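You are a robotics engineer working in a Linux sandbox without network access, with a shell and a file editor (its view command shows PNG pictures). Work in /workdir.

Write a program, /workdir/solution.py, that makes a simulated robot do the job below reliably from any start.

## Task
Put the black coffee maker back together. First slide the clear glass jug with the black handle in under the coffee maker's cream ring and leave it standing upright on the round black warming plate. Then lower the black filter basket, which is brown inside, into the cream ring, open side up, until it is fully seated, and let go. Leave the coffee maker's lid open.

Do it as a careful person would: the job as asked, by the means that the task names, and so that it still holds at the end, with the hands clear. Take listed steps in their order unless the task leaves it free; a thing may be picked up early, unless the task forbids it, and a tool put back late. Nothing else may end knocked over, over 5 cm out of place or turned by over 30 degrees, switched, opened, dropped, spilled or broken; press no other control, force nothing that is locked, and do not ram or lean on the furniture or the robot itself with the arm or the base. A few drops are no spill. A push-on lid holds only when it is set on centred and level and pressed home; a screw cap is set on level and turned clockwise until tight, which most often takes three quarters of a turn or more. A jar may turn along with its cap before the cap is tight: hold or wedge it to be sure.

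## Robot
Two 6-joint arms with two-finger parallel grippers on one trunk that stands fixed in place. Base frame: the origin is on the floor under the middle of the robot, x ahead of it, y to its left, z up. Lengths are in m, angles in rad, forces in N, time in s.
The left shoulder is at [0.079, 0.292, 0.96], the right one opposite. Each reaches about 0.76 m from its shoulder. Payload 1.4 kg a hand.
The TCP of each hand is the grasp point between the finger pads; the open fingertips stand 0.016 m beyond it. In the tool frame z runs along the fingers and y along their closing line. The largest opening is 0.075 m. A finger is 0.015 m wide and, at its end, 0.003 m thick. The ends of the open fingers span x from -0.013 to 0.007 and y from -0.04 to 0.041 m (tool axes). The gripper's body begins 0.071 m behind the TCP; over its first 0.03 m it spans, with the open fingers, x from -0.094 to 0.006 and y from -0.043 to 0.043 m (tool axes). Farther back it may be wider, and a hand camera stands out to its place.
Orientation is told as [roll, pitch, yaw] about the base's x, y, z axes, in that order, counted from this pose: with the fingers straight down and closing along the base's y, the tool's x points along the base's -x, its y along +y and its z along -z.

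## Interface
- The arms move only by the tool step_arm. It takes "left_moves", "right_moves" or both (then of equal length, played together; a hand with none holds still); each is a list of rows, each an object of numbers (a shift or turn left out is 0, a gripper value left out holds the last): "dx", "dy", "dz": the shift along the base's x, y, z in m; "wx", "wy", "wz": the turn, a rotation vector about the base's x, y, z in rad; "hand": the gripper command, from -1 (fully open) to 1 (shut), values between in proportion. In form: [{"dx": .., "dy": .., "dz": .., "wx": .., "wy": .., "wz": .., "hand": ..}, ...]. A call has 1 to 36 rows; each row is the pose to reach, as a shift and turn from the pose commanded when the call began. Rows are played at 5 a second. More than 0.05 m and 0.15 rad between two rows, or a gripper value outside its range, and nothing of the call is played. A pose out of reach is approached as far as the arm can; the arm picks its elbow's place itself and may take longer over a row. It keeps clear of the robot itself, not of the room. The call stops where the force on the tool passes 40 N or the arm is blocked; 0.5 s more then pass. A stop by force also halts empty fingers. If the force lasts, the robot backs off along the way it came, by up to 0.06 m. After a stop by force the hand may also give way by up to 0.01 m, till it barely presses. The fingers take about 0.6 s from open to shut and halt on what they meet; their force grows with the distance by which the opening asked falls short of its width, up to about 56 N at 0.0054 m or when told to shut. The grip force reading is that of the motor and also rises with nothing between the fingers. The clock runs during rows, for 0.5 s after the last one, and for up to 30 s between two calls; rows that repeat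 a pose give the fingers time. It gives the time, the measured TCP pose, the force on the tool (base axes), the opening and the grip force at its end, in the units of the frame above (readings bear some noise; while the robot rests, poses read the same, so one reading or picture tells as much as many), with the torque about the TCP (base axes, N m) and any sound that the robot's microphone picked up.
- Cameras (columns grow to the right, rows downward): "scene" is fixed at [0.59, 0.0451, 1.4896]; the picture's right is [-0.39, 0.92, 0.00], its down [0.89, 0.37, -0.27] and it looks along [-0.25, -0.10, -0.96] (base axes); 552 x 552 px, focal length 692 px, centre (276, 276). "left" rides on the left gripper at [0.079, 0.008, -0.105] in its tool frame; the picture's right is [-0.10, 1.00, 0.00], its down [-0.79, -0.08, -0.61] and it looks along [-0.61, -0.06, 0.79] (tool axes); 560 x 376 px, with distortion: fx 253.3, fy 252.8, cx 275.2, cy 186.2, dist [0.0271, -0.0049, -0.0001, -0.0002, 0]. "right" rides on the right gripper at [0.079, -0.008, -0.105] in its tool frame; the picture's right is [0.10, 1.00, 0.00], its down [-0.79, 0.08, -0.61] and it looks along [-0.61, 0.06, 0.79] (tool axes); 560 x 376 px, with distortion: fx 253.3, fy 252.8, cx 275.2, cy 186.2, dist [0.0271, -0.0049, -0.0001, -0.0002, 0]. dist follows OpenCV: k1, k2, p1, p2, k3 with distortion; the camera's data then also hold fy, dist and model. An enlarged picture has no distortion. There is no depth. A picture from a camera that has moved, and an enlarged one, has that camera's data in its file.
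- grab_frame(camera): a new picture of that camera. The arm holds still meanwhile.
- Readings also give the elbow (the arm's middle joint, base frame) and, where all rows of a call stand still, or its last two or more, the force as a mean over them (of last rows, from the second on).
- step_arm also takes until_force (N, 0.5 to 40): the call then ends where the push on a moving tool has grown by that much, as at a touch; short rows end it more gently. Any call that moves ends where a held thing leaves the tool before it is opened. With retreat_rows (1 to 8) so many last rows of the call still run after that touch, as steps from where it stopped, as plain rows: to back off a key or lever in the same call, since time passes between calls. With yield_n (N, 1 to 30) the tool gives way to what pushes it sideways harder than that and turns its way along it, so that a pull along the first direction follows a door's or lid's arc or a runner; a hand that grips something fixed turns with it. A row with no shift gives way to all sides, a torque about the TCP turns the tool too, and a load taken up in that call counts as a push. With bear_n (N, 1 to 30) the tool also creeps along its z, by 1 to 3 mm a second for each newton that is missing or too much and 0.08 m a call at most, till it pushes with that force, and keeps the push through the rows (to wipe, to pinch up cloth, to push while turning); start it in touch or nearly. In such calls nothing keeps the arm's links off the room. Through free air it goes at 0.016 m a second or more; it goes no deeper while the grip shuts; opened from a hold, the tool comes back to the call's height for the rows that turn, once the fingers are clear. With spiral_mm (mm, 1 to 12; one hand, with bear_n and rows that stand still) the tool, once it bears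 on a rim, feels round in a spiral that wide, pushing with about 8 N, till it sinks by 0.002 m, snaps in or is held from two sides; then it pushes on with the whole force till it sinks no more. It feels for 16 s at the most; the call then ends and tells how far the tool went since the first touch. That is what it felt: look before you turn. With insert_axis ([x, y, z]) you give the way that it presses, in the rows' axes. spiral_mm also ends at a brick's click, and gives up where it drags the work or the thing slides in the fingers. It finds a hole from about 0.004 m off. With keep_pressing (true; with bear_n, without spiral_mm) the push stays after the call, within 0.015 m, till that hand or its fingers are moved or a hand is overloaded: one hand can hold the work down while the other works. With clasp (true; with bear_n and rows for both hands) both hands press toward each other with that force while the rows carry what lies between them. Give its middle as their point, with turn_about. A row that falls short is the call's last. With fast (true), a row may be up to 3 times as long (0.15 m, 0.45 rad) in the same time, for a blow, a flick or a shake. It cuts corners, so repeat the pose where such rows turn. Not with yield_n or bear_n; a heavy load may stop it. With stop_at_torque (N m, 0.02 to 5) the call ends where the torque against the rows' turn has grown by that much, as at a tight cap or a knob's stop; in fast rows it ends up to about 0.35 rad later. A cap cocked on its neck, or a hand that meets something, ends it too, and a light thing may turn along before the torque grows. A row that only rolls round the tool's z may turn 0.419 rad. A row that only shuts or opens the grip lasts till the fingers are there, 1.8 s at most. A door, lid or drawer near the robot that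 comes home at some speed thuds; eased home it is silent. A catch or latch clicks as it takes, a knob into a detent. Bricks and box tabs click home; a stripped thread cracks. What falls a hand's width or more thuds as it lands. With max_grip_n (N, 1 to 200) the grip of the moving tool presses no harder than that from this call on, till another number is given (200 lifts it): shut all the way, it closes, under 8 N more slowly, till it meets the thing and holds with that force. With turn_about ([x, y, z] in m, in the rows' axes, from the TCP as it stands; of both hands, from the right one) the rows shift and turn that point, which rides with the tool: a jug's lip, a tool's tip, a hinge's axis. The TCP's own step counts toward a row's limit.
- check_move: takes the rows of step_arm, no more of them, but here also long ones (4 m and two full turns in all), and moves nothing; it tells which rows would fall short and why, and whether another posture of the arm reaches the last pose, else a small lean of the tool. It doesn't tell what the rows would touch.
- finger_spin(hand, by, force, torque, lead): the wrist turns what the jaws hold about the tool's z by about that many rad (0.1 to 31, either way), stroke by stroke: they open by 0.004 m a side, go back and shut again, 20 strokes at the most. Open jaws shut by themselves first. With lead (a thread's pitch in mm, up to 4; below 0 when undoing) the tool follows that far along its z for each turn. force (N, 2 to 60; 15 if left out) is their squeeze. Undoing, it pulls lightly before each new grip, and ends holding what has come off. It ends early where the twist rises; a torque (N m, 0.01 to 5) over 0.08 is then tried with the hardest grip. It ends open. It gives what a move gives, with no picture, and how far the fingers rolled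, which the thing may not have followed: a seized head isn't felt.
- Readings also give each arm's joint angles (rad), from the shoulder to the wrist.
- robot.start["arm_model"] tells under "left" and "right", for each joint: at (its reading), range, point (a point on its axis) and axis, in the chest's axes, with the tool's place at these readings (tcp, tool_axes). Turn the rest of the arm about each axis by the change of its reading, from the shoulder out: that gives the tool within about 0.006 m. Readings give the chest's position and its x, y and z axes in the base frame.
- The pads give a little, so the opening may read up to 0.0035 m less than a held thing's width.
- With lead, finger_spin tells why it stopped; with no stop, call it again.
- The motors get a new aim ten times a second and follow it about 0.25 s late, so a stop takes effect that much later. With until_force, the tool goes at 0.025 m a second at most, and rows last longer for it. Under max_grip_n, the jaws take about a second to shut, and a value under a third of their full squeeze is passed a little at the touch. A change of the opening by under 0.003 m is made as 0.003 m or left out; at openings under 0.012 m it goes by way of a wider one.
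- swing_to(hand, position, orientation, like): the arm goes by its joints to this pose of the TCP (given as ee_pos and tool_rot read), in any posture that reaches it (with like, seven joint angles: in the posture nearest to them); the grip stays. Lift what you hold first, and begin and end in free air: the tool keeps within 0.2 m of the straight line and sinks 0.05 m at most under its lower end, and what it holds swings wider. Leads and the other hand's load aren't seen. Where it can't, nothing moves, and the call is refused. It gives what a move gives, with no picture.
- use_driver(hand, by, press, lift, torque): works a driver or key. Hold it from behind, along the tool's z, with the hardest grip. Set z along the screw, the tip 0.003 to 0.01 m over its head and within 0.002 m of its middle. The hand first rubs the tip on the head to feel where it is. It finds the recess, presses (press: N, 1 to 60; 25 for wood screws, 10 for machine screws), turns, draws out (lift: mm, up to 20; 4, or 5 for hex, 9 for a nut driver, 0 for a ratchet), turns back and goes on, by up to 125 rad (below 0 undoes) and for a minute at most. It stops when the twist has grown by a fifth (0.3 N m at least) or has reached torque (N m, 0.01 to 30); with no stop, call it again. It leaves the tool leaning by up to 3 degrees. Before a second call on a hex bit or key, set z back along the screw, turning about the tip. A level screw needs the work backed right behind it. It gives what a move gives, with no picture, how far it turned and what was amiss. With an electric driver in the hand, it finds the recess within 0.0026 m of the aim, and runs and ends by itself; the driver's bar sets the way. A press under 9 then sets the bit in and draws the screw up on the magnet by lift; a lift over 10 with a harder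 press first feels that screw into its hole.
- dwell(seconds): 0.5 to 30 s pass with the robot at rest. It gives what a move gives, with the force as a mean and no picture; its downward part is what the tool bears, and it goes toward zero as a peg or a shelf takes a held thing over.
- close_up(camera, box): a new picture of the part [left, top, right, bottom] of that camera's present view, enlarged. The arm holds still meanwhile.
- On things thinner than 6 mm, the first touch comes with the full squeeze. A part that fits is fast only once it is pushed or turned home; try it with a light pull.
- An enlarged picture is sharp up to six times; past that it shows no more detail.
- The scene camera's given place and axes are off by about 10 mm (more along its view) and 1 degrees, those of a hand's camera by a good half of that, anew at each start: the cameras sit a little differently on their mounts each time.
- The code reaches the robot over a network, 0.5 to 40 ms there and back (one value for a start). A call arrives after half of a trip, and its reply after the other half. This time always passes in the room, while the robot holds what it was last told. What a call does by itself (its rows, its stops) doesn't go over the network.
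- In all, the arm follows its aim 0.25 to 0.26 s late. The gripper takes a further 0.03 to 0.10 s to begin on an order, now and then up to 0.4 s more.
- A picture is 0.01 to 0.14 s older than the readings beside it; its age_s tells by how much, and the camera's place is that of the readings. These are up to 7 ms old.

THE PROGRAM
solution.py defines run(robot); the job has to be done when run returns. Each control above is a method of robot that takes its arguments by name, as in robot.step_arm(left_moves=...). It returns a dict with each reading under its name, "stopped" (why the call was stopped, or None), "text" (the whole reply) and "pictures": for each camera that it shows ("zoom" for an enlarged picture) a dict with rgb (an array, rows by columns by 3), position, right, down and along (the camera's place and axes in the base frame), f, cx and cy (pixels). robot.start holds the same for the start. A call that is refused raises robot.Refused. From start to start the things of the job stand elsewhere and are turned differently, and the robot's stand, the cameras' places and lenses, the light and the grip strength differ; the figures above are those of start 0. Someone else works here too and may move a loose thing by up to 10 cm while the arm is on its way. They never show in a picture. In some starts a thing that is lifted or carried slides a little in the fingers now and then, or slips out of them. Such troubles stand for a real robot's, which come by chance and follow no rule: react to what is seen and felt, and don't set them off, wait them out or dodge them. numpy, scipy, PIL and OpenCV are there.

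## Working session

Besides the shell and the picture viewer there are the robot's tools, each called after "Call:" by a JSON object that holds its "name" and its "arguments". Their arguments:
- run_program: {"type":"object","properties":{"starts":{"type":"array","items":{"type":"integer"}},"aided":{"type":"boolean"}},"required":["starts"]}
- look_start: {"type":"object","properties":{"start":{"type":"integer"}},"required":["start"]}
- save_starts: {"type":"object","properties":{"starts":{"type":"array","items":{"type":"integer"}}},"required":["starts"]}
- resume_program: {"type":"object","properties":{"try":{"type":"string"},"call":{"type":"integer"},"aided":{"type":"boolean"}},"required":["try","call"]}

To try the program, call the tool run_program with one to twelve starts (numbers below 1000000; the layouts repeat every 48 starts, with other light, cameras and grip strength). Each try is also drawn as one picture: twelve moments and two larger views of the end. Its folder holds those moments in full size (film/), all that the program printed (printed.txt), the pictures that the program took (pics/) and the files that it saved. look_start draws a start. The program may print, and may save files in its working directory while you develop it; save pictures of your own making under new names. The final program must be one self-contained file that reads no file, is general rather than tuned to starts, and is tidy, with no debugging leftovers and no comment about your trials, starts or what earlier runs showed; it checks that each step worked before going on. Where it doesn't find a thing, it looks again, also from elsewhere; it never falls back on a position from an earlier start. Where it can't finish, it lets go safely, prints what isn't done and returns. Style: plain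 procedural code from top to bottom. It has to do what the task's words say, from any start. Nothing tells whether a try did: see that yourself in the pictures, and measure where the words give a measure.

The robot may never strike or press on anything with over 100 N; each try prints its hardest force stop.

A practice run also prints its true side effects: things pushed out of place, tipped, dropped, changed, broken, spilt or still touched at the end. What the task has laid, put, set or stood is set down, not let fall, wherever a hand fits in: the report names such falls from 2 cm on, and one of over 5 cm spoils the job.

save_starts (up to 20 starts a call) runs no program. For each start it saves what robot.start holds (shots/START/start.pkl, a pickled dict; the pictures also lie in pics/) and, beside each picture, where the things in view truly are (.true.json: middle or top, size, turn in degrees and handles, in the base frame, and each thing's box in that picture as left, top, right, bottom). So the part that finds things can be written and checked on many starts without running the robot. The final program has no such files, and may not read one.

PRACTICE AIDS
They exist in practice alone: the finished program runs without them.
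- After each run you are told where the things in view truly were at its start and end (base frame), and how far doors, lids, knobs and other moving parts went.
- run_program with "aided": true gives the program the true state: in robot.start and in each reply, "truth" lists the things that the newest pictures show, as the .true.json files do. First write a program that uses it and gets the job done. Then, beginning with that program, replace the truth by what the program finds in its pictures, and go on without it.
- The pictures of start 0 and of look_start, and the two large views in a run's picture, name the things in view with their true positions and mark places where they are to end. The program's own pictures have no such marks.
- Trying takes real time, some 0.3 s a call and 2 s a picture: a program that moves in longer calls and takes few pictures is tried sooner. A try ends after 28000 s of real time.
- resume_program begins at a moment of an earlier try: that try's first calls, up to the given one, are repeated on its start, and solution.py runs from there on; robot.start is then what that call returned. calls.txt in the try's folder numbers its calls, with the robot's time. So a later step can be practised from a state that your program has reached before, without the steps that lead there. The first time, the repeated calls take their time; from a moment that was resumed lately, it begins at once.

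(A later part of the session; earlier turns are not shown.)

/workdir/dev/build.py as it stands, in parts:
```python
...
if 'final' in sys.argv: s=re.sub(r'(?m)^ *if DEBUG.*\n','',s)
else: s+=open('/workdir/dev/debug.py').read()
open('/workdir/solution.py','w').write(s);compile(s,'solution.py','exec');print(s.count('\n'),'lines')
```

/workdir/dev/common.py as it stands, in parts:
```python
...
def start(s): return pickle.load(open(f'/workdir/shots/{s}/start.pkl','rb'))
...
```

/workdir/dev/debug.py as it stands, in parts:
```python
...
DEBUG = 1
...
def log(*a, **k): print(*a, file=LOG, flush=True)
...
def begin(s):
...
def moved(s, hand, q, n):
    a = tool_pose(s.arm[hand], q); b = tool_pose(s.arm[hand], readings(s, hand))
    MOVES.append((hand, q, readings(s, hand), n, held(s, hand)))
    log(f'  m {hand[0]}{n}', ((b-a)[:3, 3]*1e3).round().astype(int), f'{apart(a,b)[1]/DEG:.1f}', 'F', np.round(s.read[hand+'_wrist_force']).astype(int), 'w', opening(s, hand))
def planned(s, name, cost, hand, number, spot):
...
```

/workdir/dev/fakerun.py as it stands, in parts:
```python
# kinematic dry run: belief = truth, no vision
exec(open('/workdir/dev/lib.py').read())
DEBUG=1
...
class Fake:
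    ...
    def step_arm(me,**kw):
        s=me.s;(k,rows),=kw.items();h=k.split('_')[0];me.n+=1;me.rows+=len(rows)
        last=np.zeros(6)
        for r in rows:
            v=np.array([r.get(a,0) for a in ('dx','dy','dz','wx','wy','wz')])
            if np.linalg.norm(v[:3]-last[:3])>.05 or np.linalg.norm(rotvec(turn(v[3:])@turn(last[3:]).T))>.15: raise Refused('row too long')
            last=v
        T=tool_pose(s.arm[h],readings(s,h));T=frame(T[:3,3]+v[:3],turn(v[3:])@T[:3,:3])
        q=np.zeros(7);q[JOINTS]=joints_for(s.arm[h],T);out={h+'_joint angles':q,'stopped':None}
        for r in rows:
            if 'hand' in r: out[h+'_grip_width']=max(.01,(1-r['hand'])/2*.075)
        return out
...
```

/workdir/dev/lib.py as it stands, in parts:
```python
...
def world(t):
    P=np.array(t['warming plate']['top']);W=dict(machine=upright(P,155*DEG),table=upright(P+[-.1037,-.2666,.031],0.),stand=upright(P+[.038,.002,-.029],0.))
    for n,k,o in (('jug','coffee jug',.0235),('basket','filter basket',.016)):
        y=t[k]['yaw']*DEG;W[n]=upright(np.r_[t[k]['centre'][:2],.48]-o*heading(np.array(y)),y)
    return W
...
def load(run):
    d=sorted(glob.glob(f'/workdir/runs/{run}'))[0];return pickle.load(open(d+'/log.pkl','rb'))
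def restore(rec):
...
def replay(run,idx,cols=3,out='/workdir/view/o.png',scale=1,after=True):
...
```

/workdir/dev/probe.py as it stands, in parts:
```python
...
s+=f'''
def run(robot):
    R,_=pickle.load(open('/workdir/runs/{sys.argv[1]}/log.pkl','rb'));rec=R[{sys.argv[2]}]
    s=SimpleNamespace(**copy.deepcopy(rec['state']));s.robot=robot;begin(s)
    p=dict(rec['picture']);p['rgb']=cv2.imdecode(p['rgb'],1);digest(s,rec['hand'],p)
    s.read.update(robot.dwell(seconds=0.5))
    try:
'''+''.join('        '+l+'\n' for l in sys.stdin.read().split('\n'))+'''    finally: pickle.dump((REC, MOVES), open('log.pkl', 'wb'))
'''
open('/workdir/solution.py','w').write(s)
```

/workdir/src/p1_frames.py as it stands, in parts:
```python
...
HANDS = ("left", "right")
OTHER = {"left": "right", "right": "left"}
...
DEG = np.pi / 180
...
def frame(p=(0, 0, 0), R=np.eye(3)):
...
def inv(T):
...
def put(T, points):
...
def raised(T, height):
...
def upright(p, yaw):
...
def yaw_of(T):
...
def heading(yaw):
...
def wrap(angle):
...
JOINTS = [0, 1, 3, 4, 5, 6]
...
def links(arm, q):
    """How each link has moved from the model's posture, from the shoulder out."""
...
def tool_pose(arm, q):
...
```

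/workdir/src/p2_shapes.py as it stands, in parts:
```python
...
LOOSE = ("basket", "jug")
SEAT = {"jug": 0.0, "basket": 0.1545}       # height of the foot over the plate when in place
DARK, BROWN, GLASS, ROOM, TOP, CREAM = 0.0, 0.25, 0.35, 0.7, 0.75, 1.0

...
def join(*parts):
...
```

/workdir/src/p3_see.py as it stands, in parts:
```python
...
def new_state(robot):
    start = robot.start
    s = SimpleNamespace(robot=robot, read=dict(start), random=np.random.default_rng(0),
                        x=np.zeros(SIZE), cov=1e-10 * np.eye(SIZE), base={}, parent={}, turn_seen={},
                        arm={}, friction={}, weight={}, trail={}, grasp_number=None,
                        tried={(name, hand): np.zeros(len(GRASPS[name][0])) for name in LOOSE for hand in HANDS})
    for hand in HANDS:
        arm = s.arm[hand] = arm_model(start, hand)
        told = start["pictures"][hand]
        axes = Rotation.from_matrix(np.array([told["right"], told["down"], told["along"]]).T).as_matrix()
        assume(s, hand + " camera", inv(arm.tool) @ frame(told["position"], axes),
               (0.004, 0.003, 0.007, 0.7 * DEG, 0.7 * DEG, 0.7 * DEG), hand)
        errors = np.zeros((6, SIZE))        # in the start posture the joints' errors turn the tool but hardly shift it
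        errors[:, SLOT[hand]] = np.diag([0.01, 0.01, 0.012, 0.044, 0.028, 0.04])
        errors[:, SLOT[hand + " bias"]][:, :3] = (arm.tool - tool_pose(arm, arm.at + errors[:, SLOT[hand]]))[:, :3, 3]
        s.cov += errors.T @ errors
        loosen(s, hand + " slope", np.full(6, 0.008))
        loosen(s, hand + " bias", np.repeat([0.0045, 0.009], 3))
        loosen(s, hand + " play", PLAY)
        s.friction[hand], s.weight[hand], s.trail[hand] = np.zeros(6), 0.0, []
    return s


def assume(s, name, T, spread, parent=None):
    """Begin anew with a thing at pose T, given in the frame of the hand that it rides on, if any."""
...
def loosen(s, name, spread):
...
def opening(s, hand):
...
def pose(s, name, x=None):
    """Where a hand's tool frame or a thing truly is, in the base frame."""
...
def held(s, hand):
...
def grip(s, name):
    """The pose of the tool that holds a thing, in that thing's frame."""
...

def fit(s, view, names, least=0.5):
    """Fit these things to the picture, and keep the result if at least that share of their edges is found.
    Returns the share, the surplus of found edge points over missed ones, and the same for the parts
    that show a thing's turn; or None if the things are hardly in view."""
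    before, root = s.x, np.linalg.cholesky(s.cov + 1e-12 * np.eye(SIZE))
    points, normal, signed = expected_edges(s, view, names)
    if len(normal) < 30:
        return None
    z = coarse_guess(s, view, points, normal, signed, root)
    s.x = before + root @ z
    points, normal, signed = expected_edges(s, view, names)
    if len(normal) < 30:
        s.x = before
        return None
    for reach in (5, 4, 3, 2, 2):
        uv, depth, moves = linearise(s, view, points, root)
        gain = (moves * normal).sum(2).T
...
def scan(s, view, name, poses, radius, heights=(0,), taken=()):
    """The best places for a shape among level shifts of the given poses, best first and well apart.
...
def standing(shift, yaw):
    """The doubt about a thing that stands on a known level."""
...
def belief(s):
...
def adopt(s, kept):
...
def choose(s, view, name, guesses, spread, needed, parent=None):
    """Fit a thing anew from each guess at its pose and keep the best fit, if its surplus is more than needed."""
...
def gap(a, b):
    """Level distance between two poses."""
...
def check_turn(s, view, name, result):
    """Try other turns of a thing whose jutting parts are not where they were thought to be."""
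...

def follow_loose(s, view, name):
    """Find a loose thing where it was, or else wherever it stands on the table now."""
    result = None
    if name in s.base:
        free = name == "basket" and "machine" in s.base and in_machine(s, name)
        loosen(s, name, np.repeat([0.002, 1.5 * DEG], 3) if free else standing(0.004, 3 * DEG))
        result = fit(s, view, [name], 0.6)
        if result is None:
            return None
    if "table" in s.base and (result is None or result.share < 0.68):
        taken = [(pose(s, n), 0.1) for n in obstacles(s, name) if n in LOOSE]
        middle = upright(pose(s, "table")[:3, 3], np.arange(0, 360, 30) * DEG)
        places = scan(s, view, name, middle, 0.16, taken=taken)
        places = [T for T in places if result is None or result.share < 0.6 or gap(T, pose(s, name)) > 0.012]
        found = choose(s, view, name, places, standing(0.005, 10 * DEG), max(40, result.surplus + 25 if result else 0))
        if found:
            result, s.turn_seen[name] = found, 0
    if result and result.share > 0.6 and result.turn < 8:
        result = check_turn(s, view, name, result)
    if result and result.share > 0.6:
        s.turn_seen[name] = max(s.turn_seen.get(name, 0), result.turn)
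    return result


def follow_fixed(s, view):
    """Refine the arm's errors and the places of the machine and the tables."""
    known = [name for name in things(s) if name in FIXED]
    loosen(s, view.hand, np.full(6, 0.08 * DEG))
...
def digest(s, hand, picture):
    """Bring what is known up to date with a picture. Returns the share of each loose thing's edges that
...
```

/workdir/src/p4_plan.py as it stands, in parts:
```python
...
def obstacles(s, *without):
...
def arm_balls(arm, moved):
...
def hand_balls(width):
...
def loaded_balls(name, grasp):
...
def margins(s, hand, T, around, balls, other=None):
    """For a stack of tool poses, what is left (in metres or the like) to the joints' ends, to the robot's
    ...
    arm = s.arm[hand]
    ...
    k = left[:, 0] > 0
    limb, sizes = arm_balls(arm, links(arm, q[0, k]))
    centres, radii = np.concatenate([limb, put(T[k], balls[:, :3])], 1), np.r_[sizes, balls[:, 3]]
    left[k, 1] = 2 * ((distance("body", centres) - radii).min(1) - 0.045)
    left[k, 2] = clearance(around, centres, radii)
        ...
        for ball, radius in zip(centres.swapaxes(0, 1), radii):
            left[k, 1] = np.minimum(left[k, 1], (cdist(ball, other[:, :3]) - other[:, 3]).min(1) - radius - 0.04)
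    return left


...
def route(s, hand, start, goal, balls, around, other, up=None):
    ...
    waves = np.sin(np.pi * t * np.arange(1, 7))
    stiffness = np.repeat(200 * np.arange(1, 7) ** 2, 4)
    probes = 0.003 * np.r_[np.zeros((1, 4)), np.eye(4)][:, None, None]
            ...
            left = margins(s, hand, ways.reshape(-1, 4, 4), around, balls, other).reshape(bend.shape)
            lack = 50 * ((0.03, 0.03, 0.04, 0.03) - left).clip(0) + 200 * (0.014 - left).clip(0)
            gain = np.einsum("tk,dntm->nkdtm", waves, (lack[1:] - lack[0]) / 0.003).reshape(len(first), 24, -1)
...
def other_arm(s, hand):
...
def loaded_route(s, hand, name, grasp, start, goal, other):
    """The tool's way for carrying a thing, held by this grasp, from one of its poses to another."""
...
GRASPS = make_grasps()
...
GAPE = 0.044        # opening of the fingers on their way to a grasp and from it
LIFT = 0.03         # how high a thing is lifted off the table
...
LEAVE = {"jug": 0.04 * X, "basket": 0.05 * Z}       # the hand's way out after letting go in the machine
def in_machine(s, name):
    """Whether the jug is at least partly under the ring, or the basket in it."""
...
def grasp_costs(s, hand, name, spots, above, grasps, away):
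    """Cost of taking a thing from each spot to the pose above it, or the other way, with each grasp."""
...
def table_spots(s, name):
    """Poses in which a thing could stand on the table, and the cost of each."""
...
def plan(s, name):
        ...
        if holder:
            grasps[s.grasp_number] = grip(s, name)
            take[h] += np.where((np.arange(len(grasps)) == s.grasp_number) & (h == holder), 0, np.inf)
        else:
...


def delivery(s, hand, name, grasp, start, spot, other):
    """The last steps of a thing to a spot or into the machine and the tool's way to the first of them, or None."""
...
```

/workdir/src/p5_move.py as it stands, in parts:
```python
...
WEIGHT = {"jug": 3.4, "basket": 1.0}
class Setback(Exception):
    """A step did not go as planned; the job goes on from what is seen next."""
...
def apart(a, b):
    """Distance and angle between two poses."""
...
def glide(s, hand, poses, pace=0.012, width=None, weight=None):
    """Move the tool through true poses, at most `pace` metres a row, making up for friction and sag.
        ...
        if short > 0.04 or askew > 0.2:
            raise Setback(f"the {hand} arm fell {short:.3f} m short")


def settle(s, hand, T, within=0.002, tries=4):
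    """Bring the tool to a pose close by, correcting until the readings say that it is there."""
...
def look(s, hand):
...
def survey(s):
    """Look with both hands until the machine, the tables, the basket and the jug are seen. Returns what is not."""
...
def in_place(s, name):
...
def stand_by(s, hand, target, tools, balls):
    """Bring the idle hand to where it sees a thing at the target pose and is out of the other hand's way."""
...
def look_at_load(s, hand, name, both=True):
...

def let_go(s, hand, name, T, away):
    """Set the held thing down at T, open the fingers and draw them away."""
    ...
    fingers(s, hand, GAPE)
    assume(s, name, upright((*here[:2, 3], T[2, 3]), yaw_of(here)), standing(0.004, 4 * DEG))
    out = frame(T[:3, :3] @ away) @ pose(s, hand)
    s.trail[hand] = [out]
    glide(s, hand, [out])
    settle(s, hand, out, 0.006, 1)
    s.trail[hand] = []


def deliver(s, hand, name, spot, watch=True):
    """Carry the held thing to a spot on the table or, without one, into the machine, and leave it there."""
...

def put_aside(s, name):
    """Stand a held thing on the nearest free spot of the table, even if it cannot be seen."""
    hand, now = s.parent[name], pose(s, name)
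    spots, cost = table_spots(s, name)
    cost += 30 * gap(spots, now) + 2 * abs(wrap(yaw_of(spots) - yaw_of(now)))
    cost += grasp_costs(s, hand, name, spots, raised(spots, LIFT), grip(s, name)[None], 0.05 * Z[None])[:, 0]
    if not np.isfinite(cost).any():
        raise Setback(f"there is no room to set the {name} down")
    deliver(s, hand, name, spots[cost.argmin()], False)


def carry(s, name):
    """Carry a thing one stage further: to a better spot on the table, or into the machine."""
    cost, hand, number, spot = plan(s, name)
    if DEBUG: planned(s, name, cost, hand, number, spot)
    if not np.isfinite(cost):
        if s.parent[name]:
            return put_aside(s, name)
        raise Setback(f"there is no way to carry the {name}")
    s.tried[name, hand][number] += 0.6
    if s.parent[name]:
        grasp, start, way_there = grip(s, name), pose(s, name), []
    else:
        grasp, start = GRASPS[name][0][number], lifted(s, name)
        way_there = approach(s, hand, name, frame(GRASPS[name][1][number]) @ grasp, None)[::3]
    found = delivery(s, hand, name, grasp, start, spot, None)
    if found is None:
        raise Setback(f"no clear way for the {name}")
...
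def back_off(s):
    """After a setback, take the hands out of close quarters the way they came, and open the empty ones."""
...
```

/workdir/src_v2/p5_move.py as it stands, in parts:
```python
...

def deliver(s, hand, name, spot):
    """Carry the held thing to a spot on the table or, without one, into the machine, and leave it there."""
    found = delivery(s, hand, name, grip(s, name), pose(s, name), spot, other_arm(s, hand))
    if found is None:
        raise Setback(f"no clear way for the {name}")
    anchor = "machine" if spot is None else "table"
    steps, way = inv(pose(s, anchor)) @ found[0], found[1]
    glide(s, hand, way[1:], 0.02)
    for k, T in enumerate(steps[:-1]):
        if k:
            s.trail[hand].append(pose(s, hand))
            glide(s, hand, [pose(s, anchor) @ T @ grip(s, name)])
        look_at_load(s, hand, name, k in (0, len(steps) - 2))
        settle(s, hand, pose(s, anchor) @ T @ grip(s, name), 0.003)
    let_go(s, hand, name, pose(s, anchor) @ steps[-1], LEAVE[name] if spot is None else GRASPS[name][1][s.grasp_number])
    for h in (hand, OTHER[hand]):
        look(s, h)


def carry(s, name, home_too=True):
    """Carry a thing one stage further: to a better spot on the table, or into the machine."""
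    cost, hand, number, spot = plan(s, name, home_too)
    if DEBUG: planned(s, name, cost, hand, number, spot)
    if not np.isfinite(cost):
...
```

```bash
cd /workdir && sed -n '1,/fell/p' runs/015_start20/log.txt | tail -32 | sed -E 's/ B\[.*//' | cut -c1-150; echo; sed -n 46,59p runs/015_start6/log.txt | sed -E 's/ B\[.*//'; cat > /tmp/v.py <<'E'
exec(open('/workdir/dev/lib.py').read())
replay('015_start20',[34,35,36,37],2,scale=1.3)
E
python /tmp/v.py
```

```text
L27 c70 r F0.82/307/44 b0.97/142/6 j0.76/121/0 M[3 2]-0 J[4 2 0]1 t0/0
  m l13 [ 3 -2  4] 0.3 F [ 1 -2  1] w 0.044
L28 c72 l F0.79/36/0 b0.88/41/0 j0.76/91/0 M[3 2]-0 J[5 1 1]1 t0/0
Setback: the basket is not where it was
  m r10 [-1 -2 -2] 0.6 F [-1 -1  2] w 0.075
L29 c74 r F0.74/355/140 b0.91/112/7 j0.76/129/11 M[2 3]-0 J[4 1 1]1 t0/0
  m l17 [-2  1  1] 0.5 F [ 0  0 -4] w 0.075
L30 c76 l F0.76/295/11 b0.92/170/11 j0.78/85/35 M[2 2]0 J[3 1 0]-0 t0/0
PLAN jug 0.4 left #3 az0 p25 home
  m r6 [-1 -1 -2] 0.5 F [ 0 -1  3] w 0.075
L31 c78 r F0.78/414/72 b0.97/121/12 j0.78/147/7 M[2 2]0 J[4 2 1]1 t0/0
  m l20 [5 2 3] 0.8 F [-2  0  4] w 0.044
L32 c80 l F0.77/43/0 b0.95/197/2 j0.75/131/23 M[2 2]0 J[ 3 -2 1]0 t0/0
  m l10 [ 0 -2  2] 0.4 F [-3  2  3] w 0.044
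L33 c82 l F0.63/20/0 b0.70/18/2 j0.83/127/30 M[2 2]0 J[ 3 -2 1]1 t0/0
  m l2 [-1  0  0] 0.3 F [ 2  0 -1] w 0.044
  m l6 [-2 -3  0] 0.7 F [-2  2  4] w 0.044
L34 c85 l F0.38/-23/0 b0.78/18/0 j0.72/74/11 M[2 2]0 J[ 2 -4 1]0 t0/0
  m l10 [-4  1 -4] 0.5 F [ 2 -1 -6] w 0.0143
L35 c88 r F0.76/244/56 b0.94/56/0 j0.79/149/0 M[2 2]0 Jh[ 4 2 -2]-0 t0/0
L36 c89 l F0.63/13/0 b0.97/31/0 j0.70/69/22 M[2 2]0 Jh[ 3 -2 2]0 t1/0
  m l26 [ 3 -3  7] 1.1 F [ 0  1 -6] w 0.0143
  m l26 [ 3 -2  6] 1.2 F [-1 -2 -1] w 0.0143
  m r14 [ 2 -1  0] 0.4 F [-8 -4  3] w 0.075
L37 c93 r F0.78/281/58 b0.88/75/13 j0.69/100/-6 M[2 2]0 Jh[ 7 1 -1]-9 t22/25
L38 c94 l F0.65/71/58 b0.79/65/7 j0.75/67/13 M[3 2]1 Jh[2 1 1]-0 t25/25
  m l19 [ 2 -6 12] 3.3 F [-4 -3  5] w 0.0143
  m l3 [ 2 -3 11] 3.2 F [-4 -4  5] w 0.0143
  m l3 [ 1 -1 10] 2.6 F [-4 -3  1] w 0.0143
  m l3 [ 1 -1 10] 2.7 F [-4 -4  3] w 0.0143
  m l7 [-42  33  -8] 11.4 F [-11   0   6] w 0.0143
Setback: the left arm fell 0.054 m short

L18 c45 r F0.82/201/81 b0.73/16/11 j0.89/230/25 M[ 1 -3]0 Jh[ 2 -5 2]1 t1/0
L19 c46 l F0.75/34/21 b0.72/14/1 j0.88/87/28 M[ 1 -3]0 Jh[ 2 -3 0]1 t0/0
  m l3 [ 0 -1  2] 0.7 F [ 0  1 -5] w 0.0145
  m l21 [1 0 2] 1.0 F [ 0 -1 -3] w 0.0145
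  m l20 [3 1 1] 0.9 F [-1 -1 -2] w 0.0145
  m r15 [2 1 3] 0.3 F [-8 -3  3] w 0.0748
L20 c51 r F0.83/420/72 b0.71/25/0 j0.83/132/31 M[-1 -3]0 Jh[-3 2 -2]1 t2/2
L21 c52 l F0.64/80/6 b- j0.83/114/26 M[-1 -3]0 Jh[ 1 -2 1]1 t2/2
  m l4 [ 0  0 -3] 0.6 F [ 1 -1  0] w 0.0145
  m l8 [2 0 0] 0.9 F [-1  1 -5] w 0.0145
L22 c55 l F0.74/153/35 b- j0.83/115/20 M[-1 -3]1 Jh[ 3 -1 2]1 t1/1
  m l8 [1 0 1] 0.2 F [-1  1 -6] w 0.0145
L23 c57 l F0.66/105/27 b- j0.87/129/24 M[-1 -3]0 Jh[ 1 -1 1]1 t0/1
  m l7 [ 3 -1  4] 0.5 F [-2  1  1] w 0.0145
```

View /workdir/view/o.png

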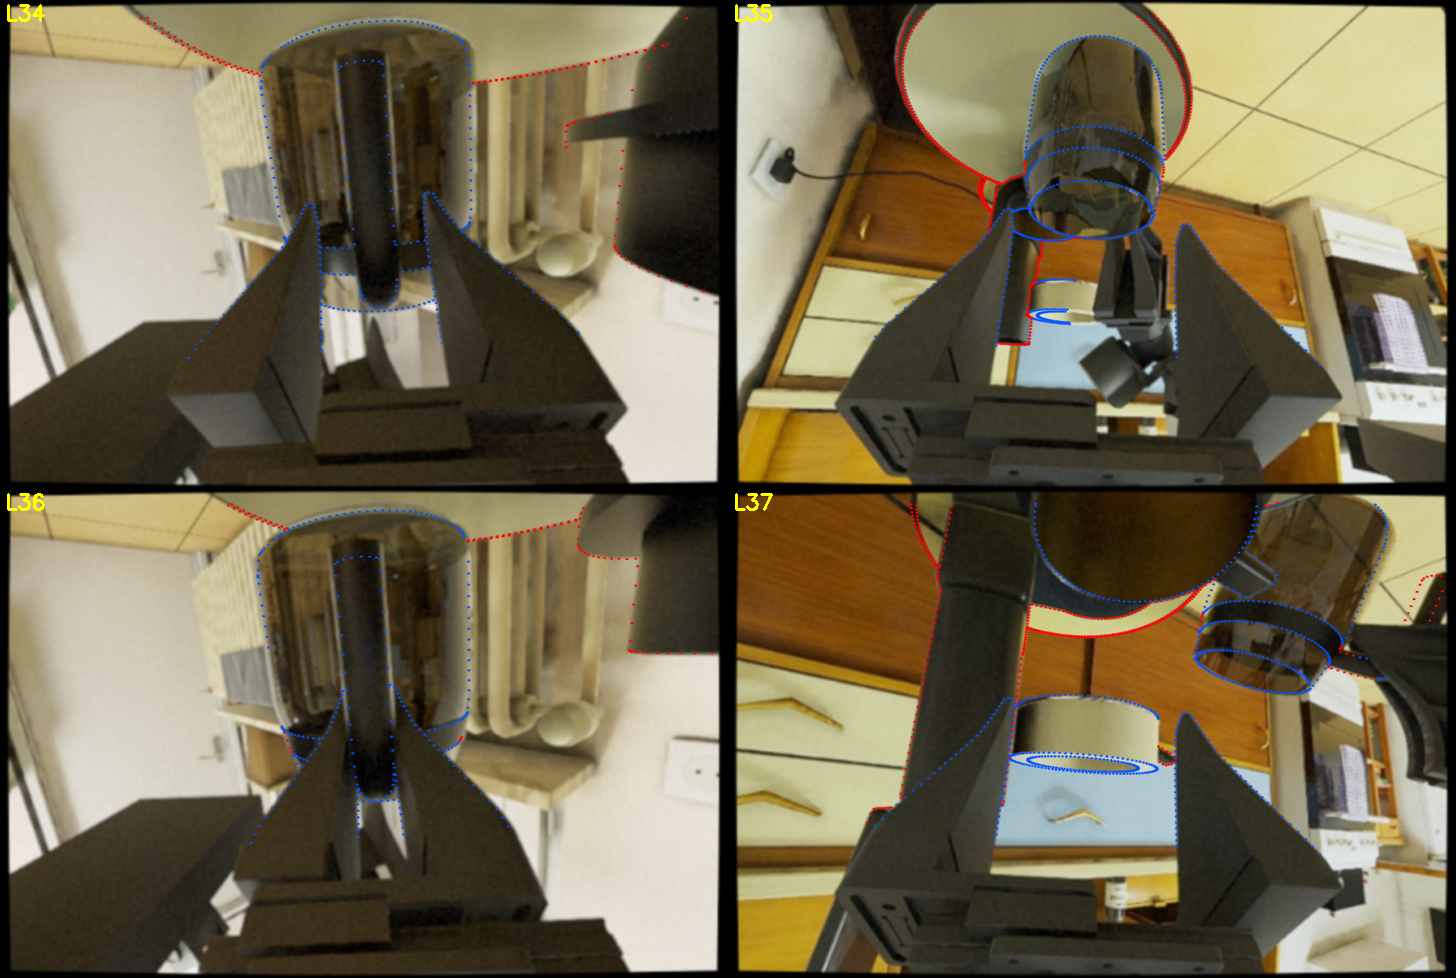

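```bash
cd /workdir && cat > /tmp/g.py <<'E'
exec(open('/workdir/dev/lib.py').read())
import os
for d in sorted(glob.glob('/workdir/runs/01[125]_*')):
    if not os.path.exists(d+'/log.pkl'): continue
    REC,M=pickle.load(open(d+'/log.pkl','rb'));out='';prev=None
    for r in REC:
        st=r['state']
        for n,k,c in (('jug','coffee jug',(.0235,0,.0675)),('basket','filter basket',(.016,0,.046))):
            h=st['parent'].get(n)
            if not h or r['hand']!=h or k not in r['truth']: continue
            key=(n,h,st['grasp_number'])
            Tt=tool_pose(st['arm'][h],np.array(st['read'][h+'_joint angles'])[JOINTS]);p=np.degrees(np.arcsin(-Tt[2,2]))
            if key!=prev: out+=f" |{n[0]}{h[0]}{key[2]} F{st['read'][h+'_grip_force']:.0f}:";p0=p;cnt=0
            prev=key;cnt+=1
            if cnt<5: out+=f" {r['truth'][k]['tilt']}({p-p0:+.0f})"
    print(d[14:].replace('_start','/'),out)
E
python /tmp/g.py
```

```text
011/0  |jr7 F56: 1(+0) 1(+3) |jl5 F56: 1(+0) 2(+2) 1(+3) 2(+3) |bl4 F56: 2(+0) 1(-3) 0(-2)
011/18  |jr4 F57: 0(+0) 2(+2) 1(+0) 1(+0) |bl4 F57: 1(+0) 1(-1) 1(+1)
012/1  |jr7 F55: 0(+0) |jr8 F55: 0(+0) 3(+5) |jl0 F55: 0(+0) 3(-1) 3(-7) 5(-0) |bl4 F55: 1(+0) 1(-0) 1(+0)
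012/10  |jr31 F50: 2(+0) 3(+3) 5(+6) |jl2 F50: 0(+0) 2(+2) 1(+1) 1(+2) |bl43 F50: 0(+0) 1(-5) 0(-5)
012/11  |jr34 F50: 2(+0) 4(+3) |jl2 F50: 0(+0) 8(-1) 1(-8) 1(-7) |bl37 F50: 1(+0) 2(+0) 0(+2)
012/12  |jr32 F59: 2(+0) 1(-9) |jl4 F59: 1(+0) 2(+2) 2(+1) 2(+1) |bl4 F58: 2(+0) 1(-1) 1(+1)
012/2  |jr6 F56: 0(+0) 1(-1) |jl4 F56: 0(+0) 2(+2) 1(+0) 2(+0) |bl43 F55: 1(+0) 0(-4) 1(-3)
012/3  |jr31 F60: 2(+0) 4(-4) |jl2 F60: 0(+0) 1(+0) 2(+1) 3(+1) |bl4 F60: 2(+0) 1(-1) 1(-1)
012/4  |jr31 F51: 1(+0) 1(-6) |jl4 F51: 1(+0) 1(-0) 1(-0) 2(+2) |bl10 F51: 1(+0) 1(-3) 0(-2)
012/5  |jr10 F52: 4(+0) 2(-0) |jl2 F52: 1(+0) |jl4 F52: 1(+0) 3(+3) 3(+2) 3(+2) |bl4 F52: 2(+0) 1(-2) 1(-1)
012/6  |jr8 F51: 0(+0) 3(-5) |jl4 F51: 0(+0) 6(+2) 3(-0) 4(+0) |bl43 F51: 0(+0) 2(-7) 0(-5) |jl1 F52: 0(+0) 1(-0)
012/7  |jr31 F58: 3(+0) 2(-1) |jl4 F58: 0(+0) 2(+1) 1(+1) 1(+1) |bl4 F58: 2(+0) 1(-1) 2(-1)
012/8  |jr10 F51: 2(+0) 1(+1) |jl2 F51: 1(+0) 3(+4) 1(+0) 3(+1) |bl43 F51: 1(+0) 6(-6) 0(+0)
012/9  |jr16 F56: 2(+0) 2(+0) 2(+0) 2(+0)
015/10  |jr38 F50: 1(+0) 1(+1) |jl8 F50: 0(+0) 2(-2) |jl2 F50: 1(+0) 1(+1) 1(+1) 1(+2)
015/13  |jl4 F60: 0(+0) 3(+0) 1(+1) 1(+2) |bl43 F60: 1(+0) 0(-1) 0(-1) |jl3 F60: 0(+0) 1(+0)
015/14  |jr8 F50: 0(+0) 1(-3) |jl0 F50: 0(+0) 3(-1) 1(+1) 1(+0) |bl37 F50: 1(+0) 1(-3) 1(-2) |jl1 F50: 6(+0) 9(-7)
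015/15  |jr4 F59: 0(+0) 1(+2) |jl4 F60: 1(+0) 1(+1) 2(+0) 1(+1) |bl43 F59: 1(+0) 0(-0) 0(-0)
015/16  |jr26 F51: 2(+0) 2(-6) |jl2 F50: 1(+0) 2(+0) 1(+2) 1(+2) |bl43 F51: 1(+0) 3(-1) 0(+1)
015/17  |jr13 F52: 2(+0) 2(+2)
015/20  |jr16 F60: 2(+0) 2(-1) |jl31 F60: 2(+0) 2(-1) |jl3 F60: 0(+0) 25(-3) 29(-19) 29(-19)
015/3  |jr31 F59: 6(+0) 3(-0) |jl2 F60: 7(+0) |jl4 F60: 0(+0) 4(+0) 1(-3) 1(-3) |bl4 F60: 1(+0) 1(-1) 1(-0)
015/6  |jr8 F52: 0(+0) 2(-5) |jl4 F51: 0(+0) 2(+2) 1(+1) 1(+1) |jl1 F51: 0(+0) 0(-2) |bl37 F51: 1(+0) 3(-5) 0(-3)
015/9  |jr16 F56: 2(+0) 1(-1) |jl4 F56: 0(+0) 14(-1) 1(-9) 1(-9) |bl4 F56: 1(+0) 4(-1) 1(+2)
```

```bash
cd /workdir && for n in 13 14; do echo == $n; awk '/PLAN/{c++} c>=1' runs/015_start$n/log.txt | grep -E "^L|PLAN|Setb" | awk '/PLAN basket/{f=1} {a[NR]=$0; if(f&&!s)s=NR} END{for(i=s-5;i<=NR&&i<s+18;i++)print a[i]}' | cut -c1-150; done; cat > /tmp/g.py <<'E'
exec(open('/workdir/dev/lib.py').read())
for run in ('015_start13','015_start14','015_start6'):
    REC,M=load(run);last=None
    for i,r in enumerate(REC):
        t=r['truth'];s,p=restore(r)
        if 'machine' in s.base and 'jug' in s.base and not s.parent['jug'] and in_machine(s,'jug'):
            W=world(t);e=(inv(pose(s,'machine'))@pose(s,'jug'))[:3,3];tr=(inv(W['machine'])@W['jug'])[:2,3]
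            print(run[9:],i,(e*1e3).round(),(tr*1e3).round(),end='; ')
    print()
E
python /tmp/g.py | sed 's/\. / /g; s/\.\]/]/g' | tr -s ' '
```

```text
== 13
L13 c29 l F0.69/91/20 b0.87/25/0 j0.85/116/31 M[-4 1]-1 Jh[-4 2 0]-0 t0/1 B[-5 2 0]4 t0/0
L14 c31 r F0.89/343/68 b0.87/62/0 j0.85/123/29 M[-4 1]-1 Jh[-4 4 -1]-0 t1/1 B[-4 2 0]3 t0/0
L15 c32 l F0.71/98/29 b0.65/13/0 j0.91/129/31 M[-4 1]-0 Jh[-1 4 0]-0 t2/1 B[-3 2 1]3 t0/0
L16 c41 l F0.71/122/30 b0.70/18/0 j0.91/137/34 M[-5 1]-0 J[-2 4 1]1 t0/0 B[-3 1 0]3 t0/0
L17 c42 r F0.87/353/68 b0.83/55/0 j0.83/152/48 M[-5 1]-0 J[-5 2 1]0 t0/0 B[-4 2 1]3 t0/0
PLAN basket 0.4 left #43 az-90 p62 home
L18 c44 r F0.76/221/92 b0.80/132/14 j0.83/165/19 M[-5 1]0 J[-4 2 0]0 t0/0 B[-5 0 1]1 t0/0
L19 c46 l F0.81/146/21 b0.88/78/0 j0.81/156/29 M[-5 1]0 J[-4 2 0]0 t0/0 B[-4 1 1]1 t0/0
L20 c48 l F0.80/153/12 b0.84/108/0 j0.83/91/22 M[-4 1]0 J[-4 2 0]-0 t0/0 B[-5 0 1]1 t0/0
L21 c51 l F0.86/151/0 b0.81/114/-2 j0.79/50/19 M[-5 1]0 J[-3 3 0]0 t0/0 B[-6 1 2]1 t0/0
L22 c54 r F0.73/187/91 b0.82/135/13 j0.81/134/0 M[-5 1]1 J[-6 0 0]0 t0/0 Bh[-4 -1 1]0 t2/1
L23 c55 l F0.82/144/6 b0.88/132/5 j0.88/47/28 M[-5 1]1 J[-5 1 0]-0 t0/0 Bh[-5 1 1]-0 t1/1
L24 c59 r F0.91/339/154 b0.89/161/7 j0.62/25/3 M[-5 1]-0 J[-5 1 0]-0 t0/0 Bh[-4 2 0]-1 t0/0
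L25 c60 l F0.77/96/36 b0.94/138/5 j0.74/21/0 M[-5 1]-0 J[-3 4 0]-0 t0/0 Bh[-4 3 0]-1 t0/0
L26 c63 r F0.89/277/152 b0.87/153/16 j0.60/14/0 M[-5 1]-0 J[ 4 10 0]4 t0/0 Bh[-3 2 0]0 t1/0
L27 c64 l F0.70/79/37 b0.90/136/5 j- M[-5 1]-0 J[ 3 10 0]4 t0/0 Bh[-4 2 0]-0 t0/0
L28 c72 l F0.73/107/63 b0.84/109/0 j- M[-5 1]-0 J[ 3 10 0]4 t0/0 B[-5 3 0]-0 t0/0
L29 c73 r F0.88/238/148 b0.83/151/16 j0.71/24/2 M[-5 1]-0 J[ 4 10 0]5 t0/0 B[-5 1 0]1 t1/0
PLAN jug 1.2 left #3 az0 p25 home
L30 c75 r F0.85/391/111 b0.95/214/16 j0.75/110/47 M[-5 1]0 J[-5 2 0]-0 t0/0 B[-4 2 -1]1 t1/0
L31 c77 l F0.83/195/36 b- j0.80/142/1 M[-5 0]0 J[-4 2 0]-1 t0/0 B[-4 2 0]1 t1/0
L32 c79 l F0.67/78/24 b- j0.85/135/26 M[-5 1]0 J[-1 4 0]1 t0/0 B[-5 2 0]1 t1/0
L33 c82 l F0.68/70/22 b- j0.84/117/31 M[-5 1]0 J[-2 4 1]1 t0/0 B[-5 2 0]1 t1/0
== 14
L23 c56 l F0.65/82/52 b0.71/22/0 j0.91/146/37 M[-1 0]-0 Jh[-1 1 -1]-0 t0/1 B[1 0 0]-1 t0/0
L24 c58 r F0.77/186/29 b0.80/60/0 j0.84/125/21 M[-1 0]-0 Jh[0 2 0]1 t1/1 B[0 1 0]-2 t0/0
L25 c59 l F0.59/38/11 b0.76/22/0 j0.86/126/30 M[-1 0]-0 Jh[1 3 1]1 t1/1 B[1 1 0]-1 t0/0
L26 c67 l F0.59/59/41 b0.77/28/0 j0.87/141/28 M[-1 0]-0 J[1 3 0]1 t0/0 B[0 0 0]-1 t0/0
L27 c68 r F0.77/181/29 b0.75/50/0 j0.87/175/37 M[-1 0]-0 J[-1 2 0]-0 t0/0 B[0 1 0]-0 t0/0
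PLAN basket 0.7 left #37 az-120 p62 home
L28 c70 r F0.82/272/49 b0.92/190/12 j0.88/162/26 M[-2 0]1 J[-1 3 0]-0 t0/0 B[-1 -1 0]1 t0/0
L29 c72 l F0.77/146/42 b0.93/124/0 j0.80/155/28 M[-2 0]1 J[ 1 3 -1]0 t0/0 B[-2 0 1]1 t0/0
L30 c74 l F0.75/156/27 b0.86/111/0 j0.79/117/28 M[-2 0]1 J[ 0 3 -1]0 t0/0 B[-1 0 1]0 t0/0
L31 c77 l F0.76/130/9 b0.91/126/1 j0.77/95/33 M[-2 0]1 J[ 1 4 -1]1 t0/0 B[-2 0 1]-0 t0/0
L32 c80 r F0.82/201/44 b0.81/125/-6 j0.80/112/6 M[-2 0]1 J[ 0 5 -1]0 t0/0 Bh[-3 2 0]-8 t2/1
L33 c81 l F0.71/104/0 b0.89/126/-2 j0.79/157/33 M[-2 0]1 J[ 0 3 -1]0 t0/0 Bh[-3 2 1]-8 t2/1
L34 c85 r F0.85/242/118 b0.89/164/-4 j- M[-2 0]0 J[ 0 3 -1]0 t0/0 Bh[-1 4 1]-8 t0/1
L35 c86 l F0.73/66/16 b0.87/127/-3 j0.64/13/0 M[-2 0]0 J[15 -8 0]0 t0/0 Bh[-1 4 0]-8 t0/1
L36 c89 r F0.84/175/109 b0.81/129/-13 j- M[-2 0]0 J[15 -8 0]0 t0/0 Bh[-1 2 1]-7 t0/1
L37 c90 l F0.66/52/24 b0.90/133/-2 j- M[-2 0]0 J[15 -8 0]0 t0/0 Bh[-1 3 1]-7 t1/1
L38 c100 l F0.71/87/55 b0.83/106/-4 j- M[-2 0]0 J[15 -8 0]0 t0/0 B[-1 2 0]-6 t0/0
L39 c101 r F0.81/136/114 b0.91/179/8 j- M[-2 0]0 J[15 -8 0]0 t0/0 B[-1 1 -1]-1 t0/0
PLAN jug 0.5 left #1 az0 p20 home
L40 c103 r F0.76/112/41 b0.86/49/0 j0.83/206/47 M[-2 0]1 J[-1 -2 0]-1 t0/0 B[-1 2 -1]-1 t1/0
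L41 c105 l F0.77/132/31 b- j0.74/111/5 M[-2 0]0 J[1 3 0]-3 t0/0 B[-1 2 -1]-1 t1/0
L42 c107 l F0.61/49/12 b- j0.81/116/29 M[-2 0]0 J[3 3 0]1 t0/0 B[-1 2 -1]-1 t1/0
L43 c110 l F0.50/-0/4 b- j0.91/141/28 M[-2 0]0 J[2 4 0]1 t0/0 B[-1 2 -1]-1 t1/0
13 16 [-4 -0 0] [-7 1]; 13 17 [-8 -3 1] [-7 1]; 13 18 [-6 0 1] [-7 1]; 13 19 [-6 -0 0] [-7 1]; 13 20 [-7 -0 0] [-7 1]; 13 21 [-6 1 0] [-7 1]; 13 22 [-7 -1 1] [-7 1]; 13 23 [-6 3 1] [-7 1]; 13 24 [-6 1 1] [-7 1]; 13 25 [-6 1 0] [-7 1]; 13 26 [-6 -3 0] [-7 1]; 13 27 [ -9 -12 1] [-7 1]; 13 28 [ -9 -12 1] [-7 1]; 13 29 [ -9 -12 1] [-7 1]; 13 30 [ -9 -12 1] [-7 1]; 13 31 [-6 -0 0] [-7 1]; 13 32 [-7 -0 1] [-7 1]; 13 33 [-8 -4 1] [-7 1]; 13 38 [-4 1 0] [-5 5]; 13 39 [-6 1 1] [-5 5]; 13 40 [-5 4 1] [-5 5]; 13 41 [-3 3 1] [-5 5]; 
14 26 [-4 0 -0] [-4 1]; 14 27 [-5 -2 0] [-4 1]; 14 28 [-4 -1 0] [-4 1]; 14 29 [-4 -1 0] [-4 1]; 14 30 [-5 -2 -0] [-4 1]; 14 31 [-4 -1 -0] [-4 1]; 14 32 [-5 -4 -0] [-4 1]; 14 33 [-4 -4 -0] [-4 1]; 14 34 [-5 -2 -0] [-4 1]; 14 35 [-5 -2 -0] [-4 1]; 14 36 [-22 2 0] [-4 1]; 14 37 [-23 2 0] [-4 1]; 14 38 [-23 2 1] [-4 1]; 14 39 [-23 1 1] [-4 1]; 14 40 [-23 2 1] [-4 1]; 14 41 [-6 3 1] [-4 1]; 14 42 [-6 -2 0] [-4 1]; 14 43 [-7 -4 1] [-4 1]; 14 48 [-3 1 -0] [-1 7]; 14 49 [-1 4 0] [-1 7]; 14 50 [-1 5 0] [-1 7]; 14 51 [-2 4 0] [-1 7]; 
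6 26 [-7 3 -0] [-1 12]; 6 27 [-3 9 1] [-1 12]; 6 28 [-1 11 1] [-1 12]; 6 29 [-2 11 1] [-1 12]; 6 30 [-0 11 1] [-1 12]; 6 31 [-1 10 1] [-1 12]; 6 32 [-1 12 0] [-1 12]; 6 33 [-1 11 -0] [-1 12]; 6 38 [ 1 0 -0] [-1 -0]; 6 39 [-0 -1 -0] [-1 -0]; 6 40 [-0 -3 -0] [-1 -0]; 6 41 [-1 -4 0] [-1 -0]; 6 42 [-2 -4 -0] [-1 -0]; 6 43 [-3 -4 -0] [-1 -0]; 6 44 [-3 -6 -0] [-1 -0]; 6 45 [-1 -5 -0] [-1 -0]; 6 46 [-3 -5 0] [-1 -0]; 6 47 [-1 -2 0] [-1 -0]; 6 48 [ 0 -3 0] [-1 -0]; 6 49 [ 0 -3 0] [-1 -0]; 6 50 [ 0 -3 0] [-1 -0]; 6 51 [ 0 -3 0] [-1 -0]; 6 52 [ 0 -3 0] [-1 -0]; 6 53 [-3 -0 0] [-1 -0]; 
```

```bash
cd /workdir && cat > dev/ed.py <<'E'
def sub(path, pairs):
    path='/workdir/'+path;s=open(path).read()
    for a,b in pairs:
        assert s.count(a)==1,(path,a,s.count(a))
        s=s.replace(a,b)
    open(path,'w').write(s)
def redefine(path, name, text):
    import re
    path='/workdir/'+path;s=open(path).read()
    m=re.search(r'(?ms)^def %s\(.*?(?=^\n\n\S|\Z)'%name,s);assert m,name
    open(path,'w').write(s[:m.start()]+text.strip('\n')+'\n'+s[m.end():])
E
python - <<'E'
exec(open('/workdir/dev/ed.py').read())
sub('src/p3_see.py',[
('def fit(s, view, names, least=0.5):','def fit(s, view, names, least=0.5, fewest=30):'),
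('''    if len(normal) < 30:
        return None
    z =''','''    if len(normal) < fewest:
        return None
    z ='''),
('''    if len(normal) < 30:
        s.x = before''','''    if len(normal) < fewest:
        s.x = before'''),
('grasp_number=None,','grasp_number=None, caution=0.0,'),
])
redefine('src/p3_see.py','follow_loose','''
def follow_loose(s, view, name):
    """Find a loose thing where it was, or else wherever it stands on the table now."""
    result, places = None, []
    if name in s.base:
        before = belief(s)
        housed = "machine" in s.base and in_machine(s, name)
        loosen(s, name, standing(0.001, DEG) if housed else standing(0.004, 3 * DEG))
        result = fit(s, view, [name], 0.6, 75)
        if result is None:
            adopt(s, before)
            return None
        places = [pose(s, name)]
    if "table" in s.base and (result is None or result.share < 0.68):
        taken = [(pose(s, n), 0.1) for n in obstacles(s, name) if n in LOOSE]
        middle = upright(pose(s, "table")[:3, 3], np.arange(0, 360, 30) * DEG)
        places += [T for T in scan(s, view, name, middle, 0.16, taken=taken)
                   if result is None or result.share < 0.6 or gap(T, pose(s, name)) > 0.012]
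        found = choose(s, view, name, places, standing(0.005, 10 * DEG), max(40, result.surplus + 25 if result else 0))
        if found:
            result, s.turn_seen[name] = found, 0
    if result and result.share > 0.6 and result.turn < 8:
        result = check_turn(s, view, name, result)
    if result and result.share > 0.6:
        s.turn_seen[name] = max(s.turn_seen.get(name, 0), result.turn)
    return result
''')
sub('src/p2_shapes.py',[('DARK, BROWN,','FOOT = {"jug": 0.052, "basket": 0.021}      # radius on which a thing stands\nDARK, BROWN,')])
sub('src/p4_plan.py',[
('''    limb, sizes = arm_balls(arm, links(arm, q[0, k]))
    centres, radii = np.concatenate([limb, put(T[k], balls[:, :3])], 1), np.r_[sizes, balls[:, 3]]
''','''    limbs, sizes = arm_balls(arm, links(arm, q[:, k]))
    centres, radii = np.concatenate([*limbs, put(T[k], balls[:, :3])], 1), np.r_[sizes, sizes, balls[:, 3]]
'''),
('''.min(1) - radius - 0.04)
''','''.min(1) - radius - 0.04)
    left[:, 1] -= s.caution
'''),
('''    stiffness = np.repeat(200''','''    wanted = (0.03, 0.03, 0.04 if up is None else 0.06, 0.03)
    stiffness = np.repeat(200'''),
('50 * ((0.03, 0.03, 0.04, 0.03) - left).clip(0)','1.5 * (1 - left / wanted).clip(0)'),
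])
sub('src/p5_move.py',[
('''            raise Setback(f"the {hand} arm fell''','''            s.caution = min(s.caution + 0.01, 0.03)
            raise Setback(f"the {hand} arm fell'''),
('''def let_go(s, hand, name, T, away):''','''def bring(s, hand, name, way):
    """Take the held thing along a way of the tool, in stretches, with a look at it after each."""
    stretch = np.cumsum(np.linalg.norm(np.diff(way[:, :3, 3], axis=0), axis=1))
    stretch = (stretch / (stretch[-1] + 1e-6) * np.ceil(stretch[-1] / 0.13)).astype(int)
    planned = grip(s, name)
    for k in np.unique(stretch):
        if k > stretch[0]:
            look(s, hand)
            shift, angle = apart(planned, grip(s, name))
            if shift > 0.012 or angle > 8 * DEG:
                raise Setback(f"the {name} has slid in the fingers")
        glide(s, hand, way[1:][stretch == k], 0.02)


def let_go(s, hand, name, T, away):'''),
('''    assume(s, name, upright((*here[:2, 3], T[2, 3]), yaw_of(here)), standing(0.004, 4 * DEG))
''','''    assume(s, name, upright((*here[:2, 3], T[2, 3]), yaw_of(here)), standing(0.004, 4 * DEG))
    if name == "basket" and in_machine(s, name):
        loosen(s, name, np.repeat([0.003, 4 * DEG], 3))
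'''),
])
redefine('src/p5_move.py','deliver','''
def deliver(s, hand, name, spot):
    """Carry the held thing to a spot on the table or, without one, into the machine, and leave it there."""
    found = delivery(s, hand, name, grip(s, name), pose(s, name), spot, other_arm(s, hand))
    if found is None:
        raise Setback(f"no clear way for the {name}")
    anchor = "machine" if spot is None else "table"
    steps = inv(pose(s, anchor)) @ found[0]
    bring(s, hand, name, found[1])
    if spot is None:
        tools = [pose(s, hand), *(found[0] @ grip(s, name))]
        stand_by(s, OTHER[hand], found[0][-1], tools, loaded_balls(name, grip(s, name)))
    for k, T in enumerate(steps[:-1]):
        if k:
            s.trail[hand].append(pose(s, hand))
            glide(s, hand, [pose(s, anchor) @ T @ grip(s, name)])
        look_at_load(s, hand, name, k in (0, len(steps) - 2))
        tools = pose(s, anchor) @ steps[k:] @ grip(s, name)
        if margins(s, hand, tools, obstacles(s, name), hand_balls(GAPE)).min() < -0.002:
            raise Setback(f"the {name} cannot be set down as it is held now")
        settle(s, hand, tools[0], 0.003)
    let_go(s, hand, name, pose(s, anchor) @ steps[-1], LEAVE[name] if spot is None else GRASPS[name][1][s.grasp_number])
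''')
sub('src/p5_move.py',[('''    settle(s, hand, out, 0.006, 1)
    s.trail[hand] = []
''','''    settle(s, hand, out, 0.006, 1)
    s.trail[hand] = []
    look(s, hand)
    look(s, OTHER[hand])
''')])
redefine('src/p5_move.py','put_aside','''
def put_aside(s, name):
    """Stand a held thing on the nearest free spot of the table. If it hangs so askew that the hand cannot
    right it, the lowest point of its foot is set on the table and it is swung upright about that point."""
    hand, now = s.parent[name], pose(s, name)
    meant, away = (column[s.grasp_number] for column in GRASPS[name][:2])
    grasps = np.array([grip(s, name), frame(grip(s, name)[:3, 3], meant[:3, :3])])
    spots, cost = table_spots(s, name)
    cost += 30 * gap(spots, now) + 2 * abs(wrap(yaw_of(spots) - yaw_of(now)))
    cost = cost[:, None] + (0, 0.5) + grasp_costs(s, hand, name, spots, raised(spots, LIFT), grasps, away[None])
    if not np.isfinite(cost).any():
        raise Setback(f"there is no room to set the {name} down")
    best = np.unravel_index(cost.argmin(), cost.shape)
    spot, grasp = spots[best[0]], grasps[best[1]]
    hanging = spot @ grasp @ inv(grasps[0])
    foot = FOOT[name] * heading(np.arange(0, 360, 15) * DEG)
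    lowest = put(hanging, foot)[:, 2].argmin()
    touching = frame(put(spot, foot)[lowest] - put(hanging, foot)[lowest]) @ hanging
    way = loaded_route(s, hand, name, grasps[0], now, raised(touching, LIFT), other_arm(s, hand))
    if way is None:
        raise Setback(f"no clear way to set the {name} down")
    bring(s, hand, name, way)
    if best[1]:
        glide(s, hand, [touching @ grasps[0], spot @ grasp], 0.006, weight=WEIGHT[name] / 2)
        assume(s, name, inv(grasp), np.repeat([0.004, 5 * DEG], 3), hand)
    let_go(s, hand, name, spot, away)
''')
redefine('src/p5_move.py','run','''
def run(robot):
    s = new_state(robot)
    if DEBUG: begin(s)
    for hand in HANDS:
        digest(s, hand, robot.start["pictures"][hand])
    missing, searches = [], 0
    for attempts_left in range(26, 0, -1):
        try:
            back_off(s)
            missing = survey(s)
            searches = searches + 1 if missing else 0
            to_do = [name for name in ("jug", "basket") if not in_place(s, name)]
            in_hand = [name for name in LOOSE if s.parent.get(name)]
            give_up = searches > 2 or attempts_left < 5
            if in_hand and (give_up or missing):
                put_aside(s, in_hand[0])
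            elif give_up or not to_do:
                break
            elif not missing:
                carry(s, (in_hand + to_do)[0])
        except (Setback, robot.Refused) as why:
            print("Setback:", why)
            if DEBUG: log("Setback:", why)
    if missing:
        print("Not seen:", ", ".join(missing))
    to_do = [name for name in ("jug", "basket") if not in_place(s, name)]
    print("Not done, as not in the coffee maker: " + ", ".join(to_do) if to_do else "Done.")
''')
sub('dev/debug.py',[("'w', opening(s, hand))","""'w', opening(s, hand), true_offset(s, hand))
def true_offset(s, hand):
    if 'warming plate' not in TRUTH: return ''
    P = np.array(TRUTH['warming plate']['top'])
    for n, k, c, z in (('jug', 'coffee jug', .0235, .0675), ('basket', 'filter basket', .016, .046 + .1545)):
        if k in TRUTH and np.linalg.norm(pose(s, hand)[:2, 3] - P[:2]) < .16:
            t = TRUTH[k]; e = np.array(t['centre']) - c * heading(np.array(t['yaw'] * DEG)) - P - z * Z
            if np.linalg.norm(e) < .04 and (held(s, hand) in (n, None)) and (n == 'basket' or pose(s, hand)[2, 3] < .6): return f"{n[0]}{(e*1e3).round().astype(int)} t{t['tilt']}"
    return ''""")])
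E
grep -n "planned" src/p5_move.py; sed -i 's/    planned = grip(s, name)/    held_as = grip(s, name)/; s/apart(planned, grip/apart(held_as, grip/' src/p5_move.py; grep -B3 -A4 -m1 "Jh.*t[0-9]*/7" runs/015_start3/log.txt | cut -c1-140;  sed -n 1,200p runs/015_start20/calls.txt | sed -n 86,94p; python dev/probe.py 015_start20 38 <<'E'
s.caution=0.0
carry(s,'jug');back_off(s);survey(s);carry(s,'jug')
E
```

```text
11:    """A step did not go as planned; the job goes on from what is seen next."""
219:    planned = grip(s, name)
223:            shift, angle = apart(planned, grip(s, name))
301:    if DEBUG: planned(s, name, cost, hand, number, spot)
  m l3 [ 2 -3  4] 1.1 F [-1  1  2] w 0.044
  m l2 [ 0  0 -1] 0.2 F [-3  4  6] w 0.044
  m l10 [ 6 -5  9] 2.7 F [ 3 -4 -2] w 0.0155
L18 c50 r F0.82/175/107 b0.75/20/0 j0.84/163/26 M[-3 -8]-1 Jh[-8 -6 1]-1 t7/7 B[-7 -6 1]-0 t0/0
L19 c51 l F0.69/61/75 b- j0.94/137/33 M[-3 -8]-1 Jh[-7 -6 1]-1 t8/7 B[-7 -6 1]-0 t0/0
  m l10 [-3  2  0] 0.9 F [ 2 -3 -4] w 0.0155
  m l5 [-2  3 -5] 0.4 F [-4  5  7] w 0.0155
  m l2 [-1  2 -3] 0.1 F [ 1 -1 -4] w 0.0155
86 174.2 s step_arm
87 176.7 s step_arm
88 176.7 s grab_frame
89 177.6 s grab_frame
90 184.6 s step_arm
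91 190.3 s step_arm
92 194.4 s step_arm
93 194.4 s grab_frame
94 195.7 s grab_frame
1459 lines
```

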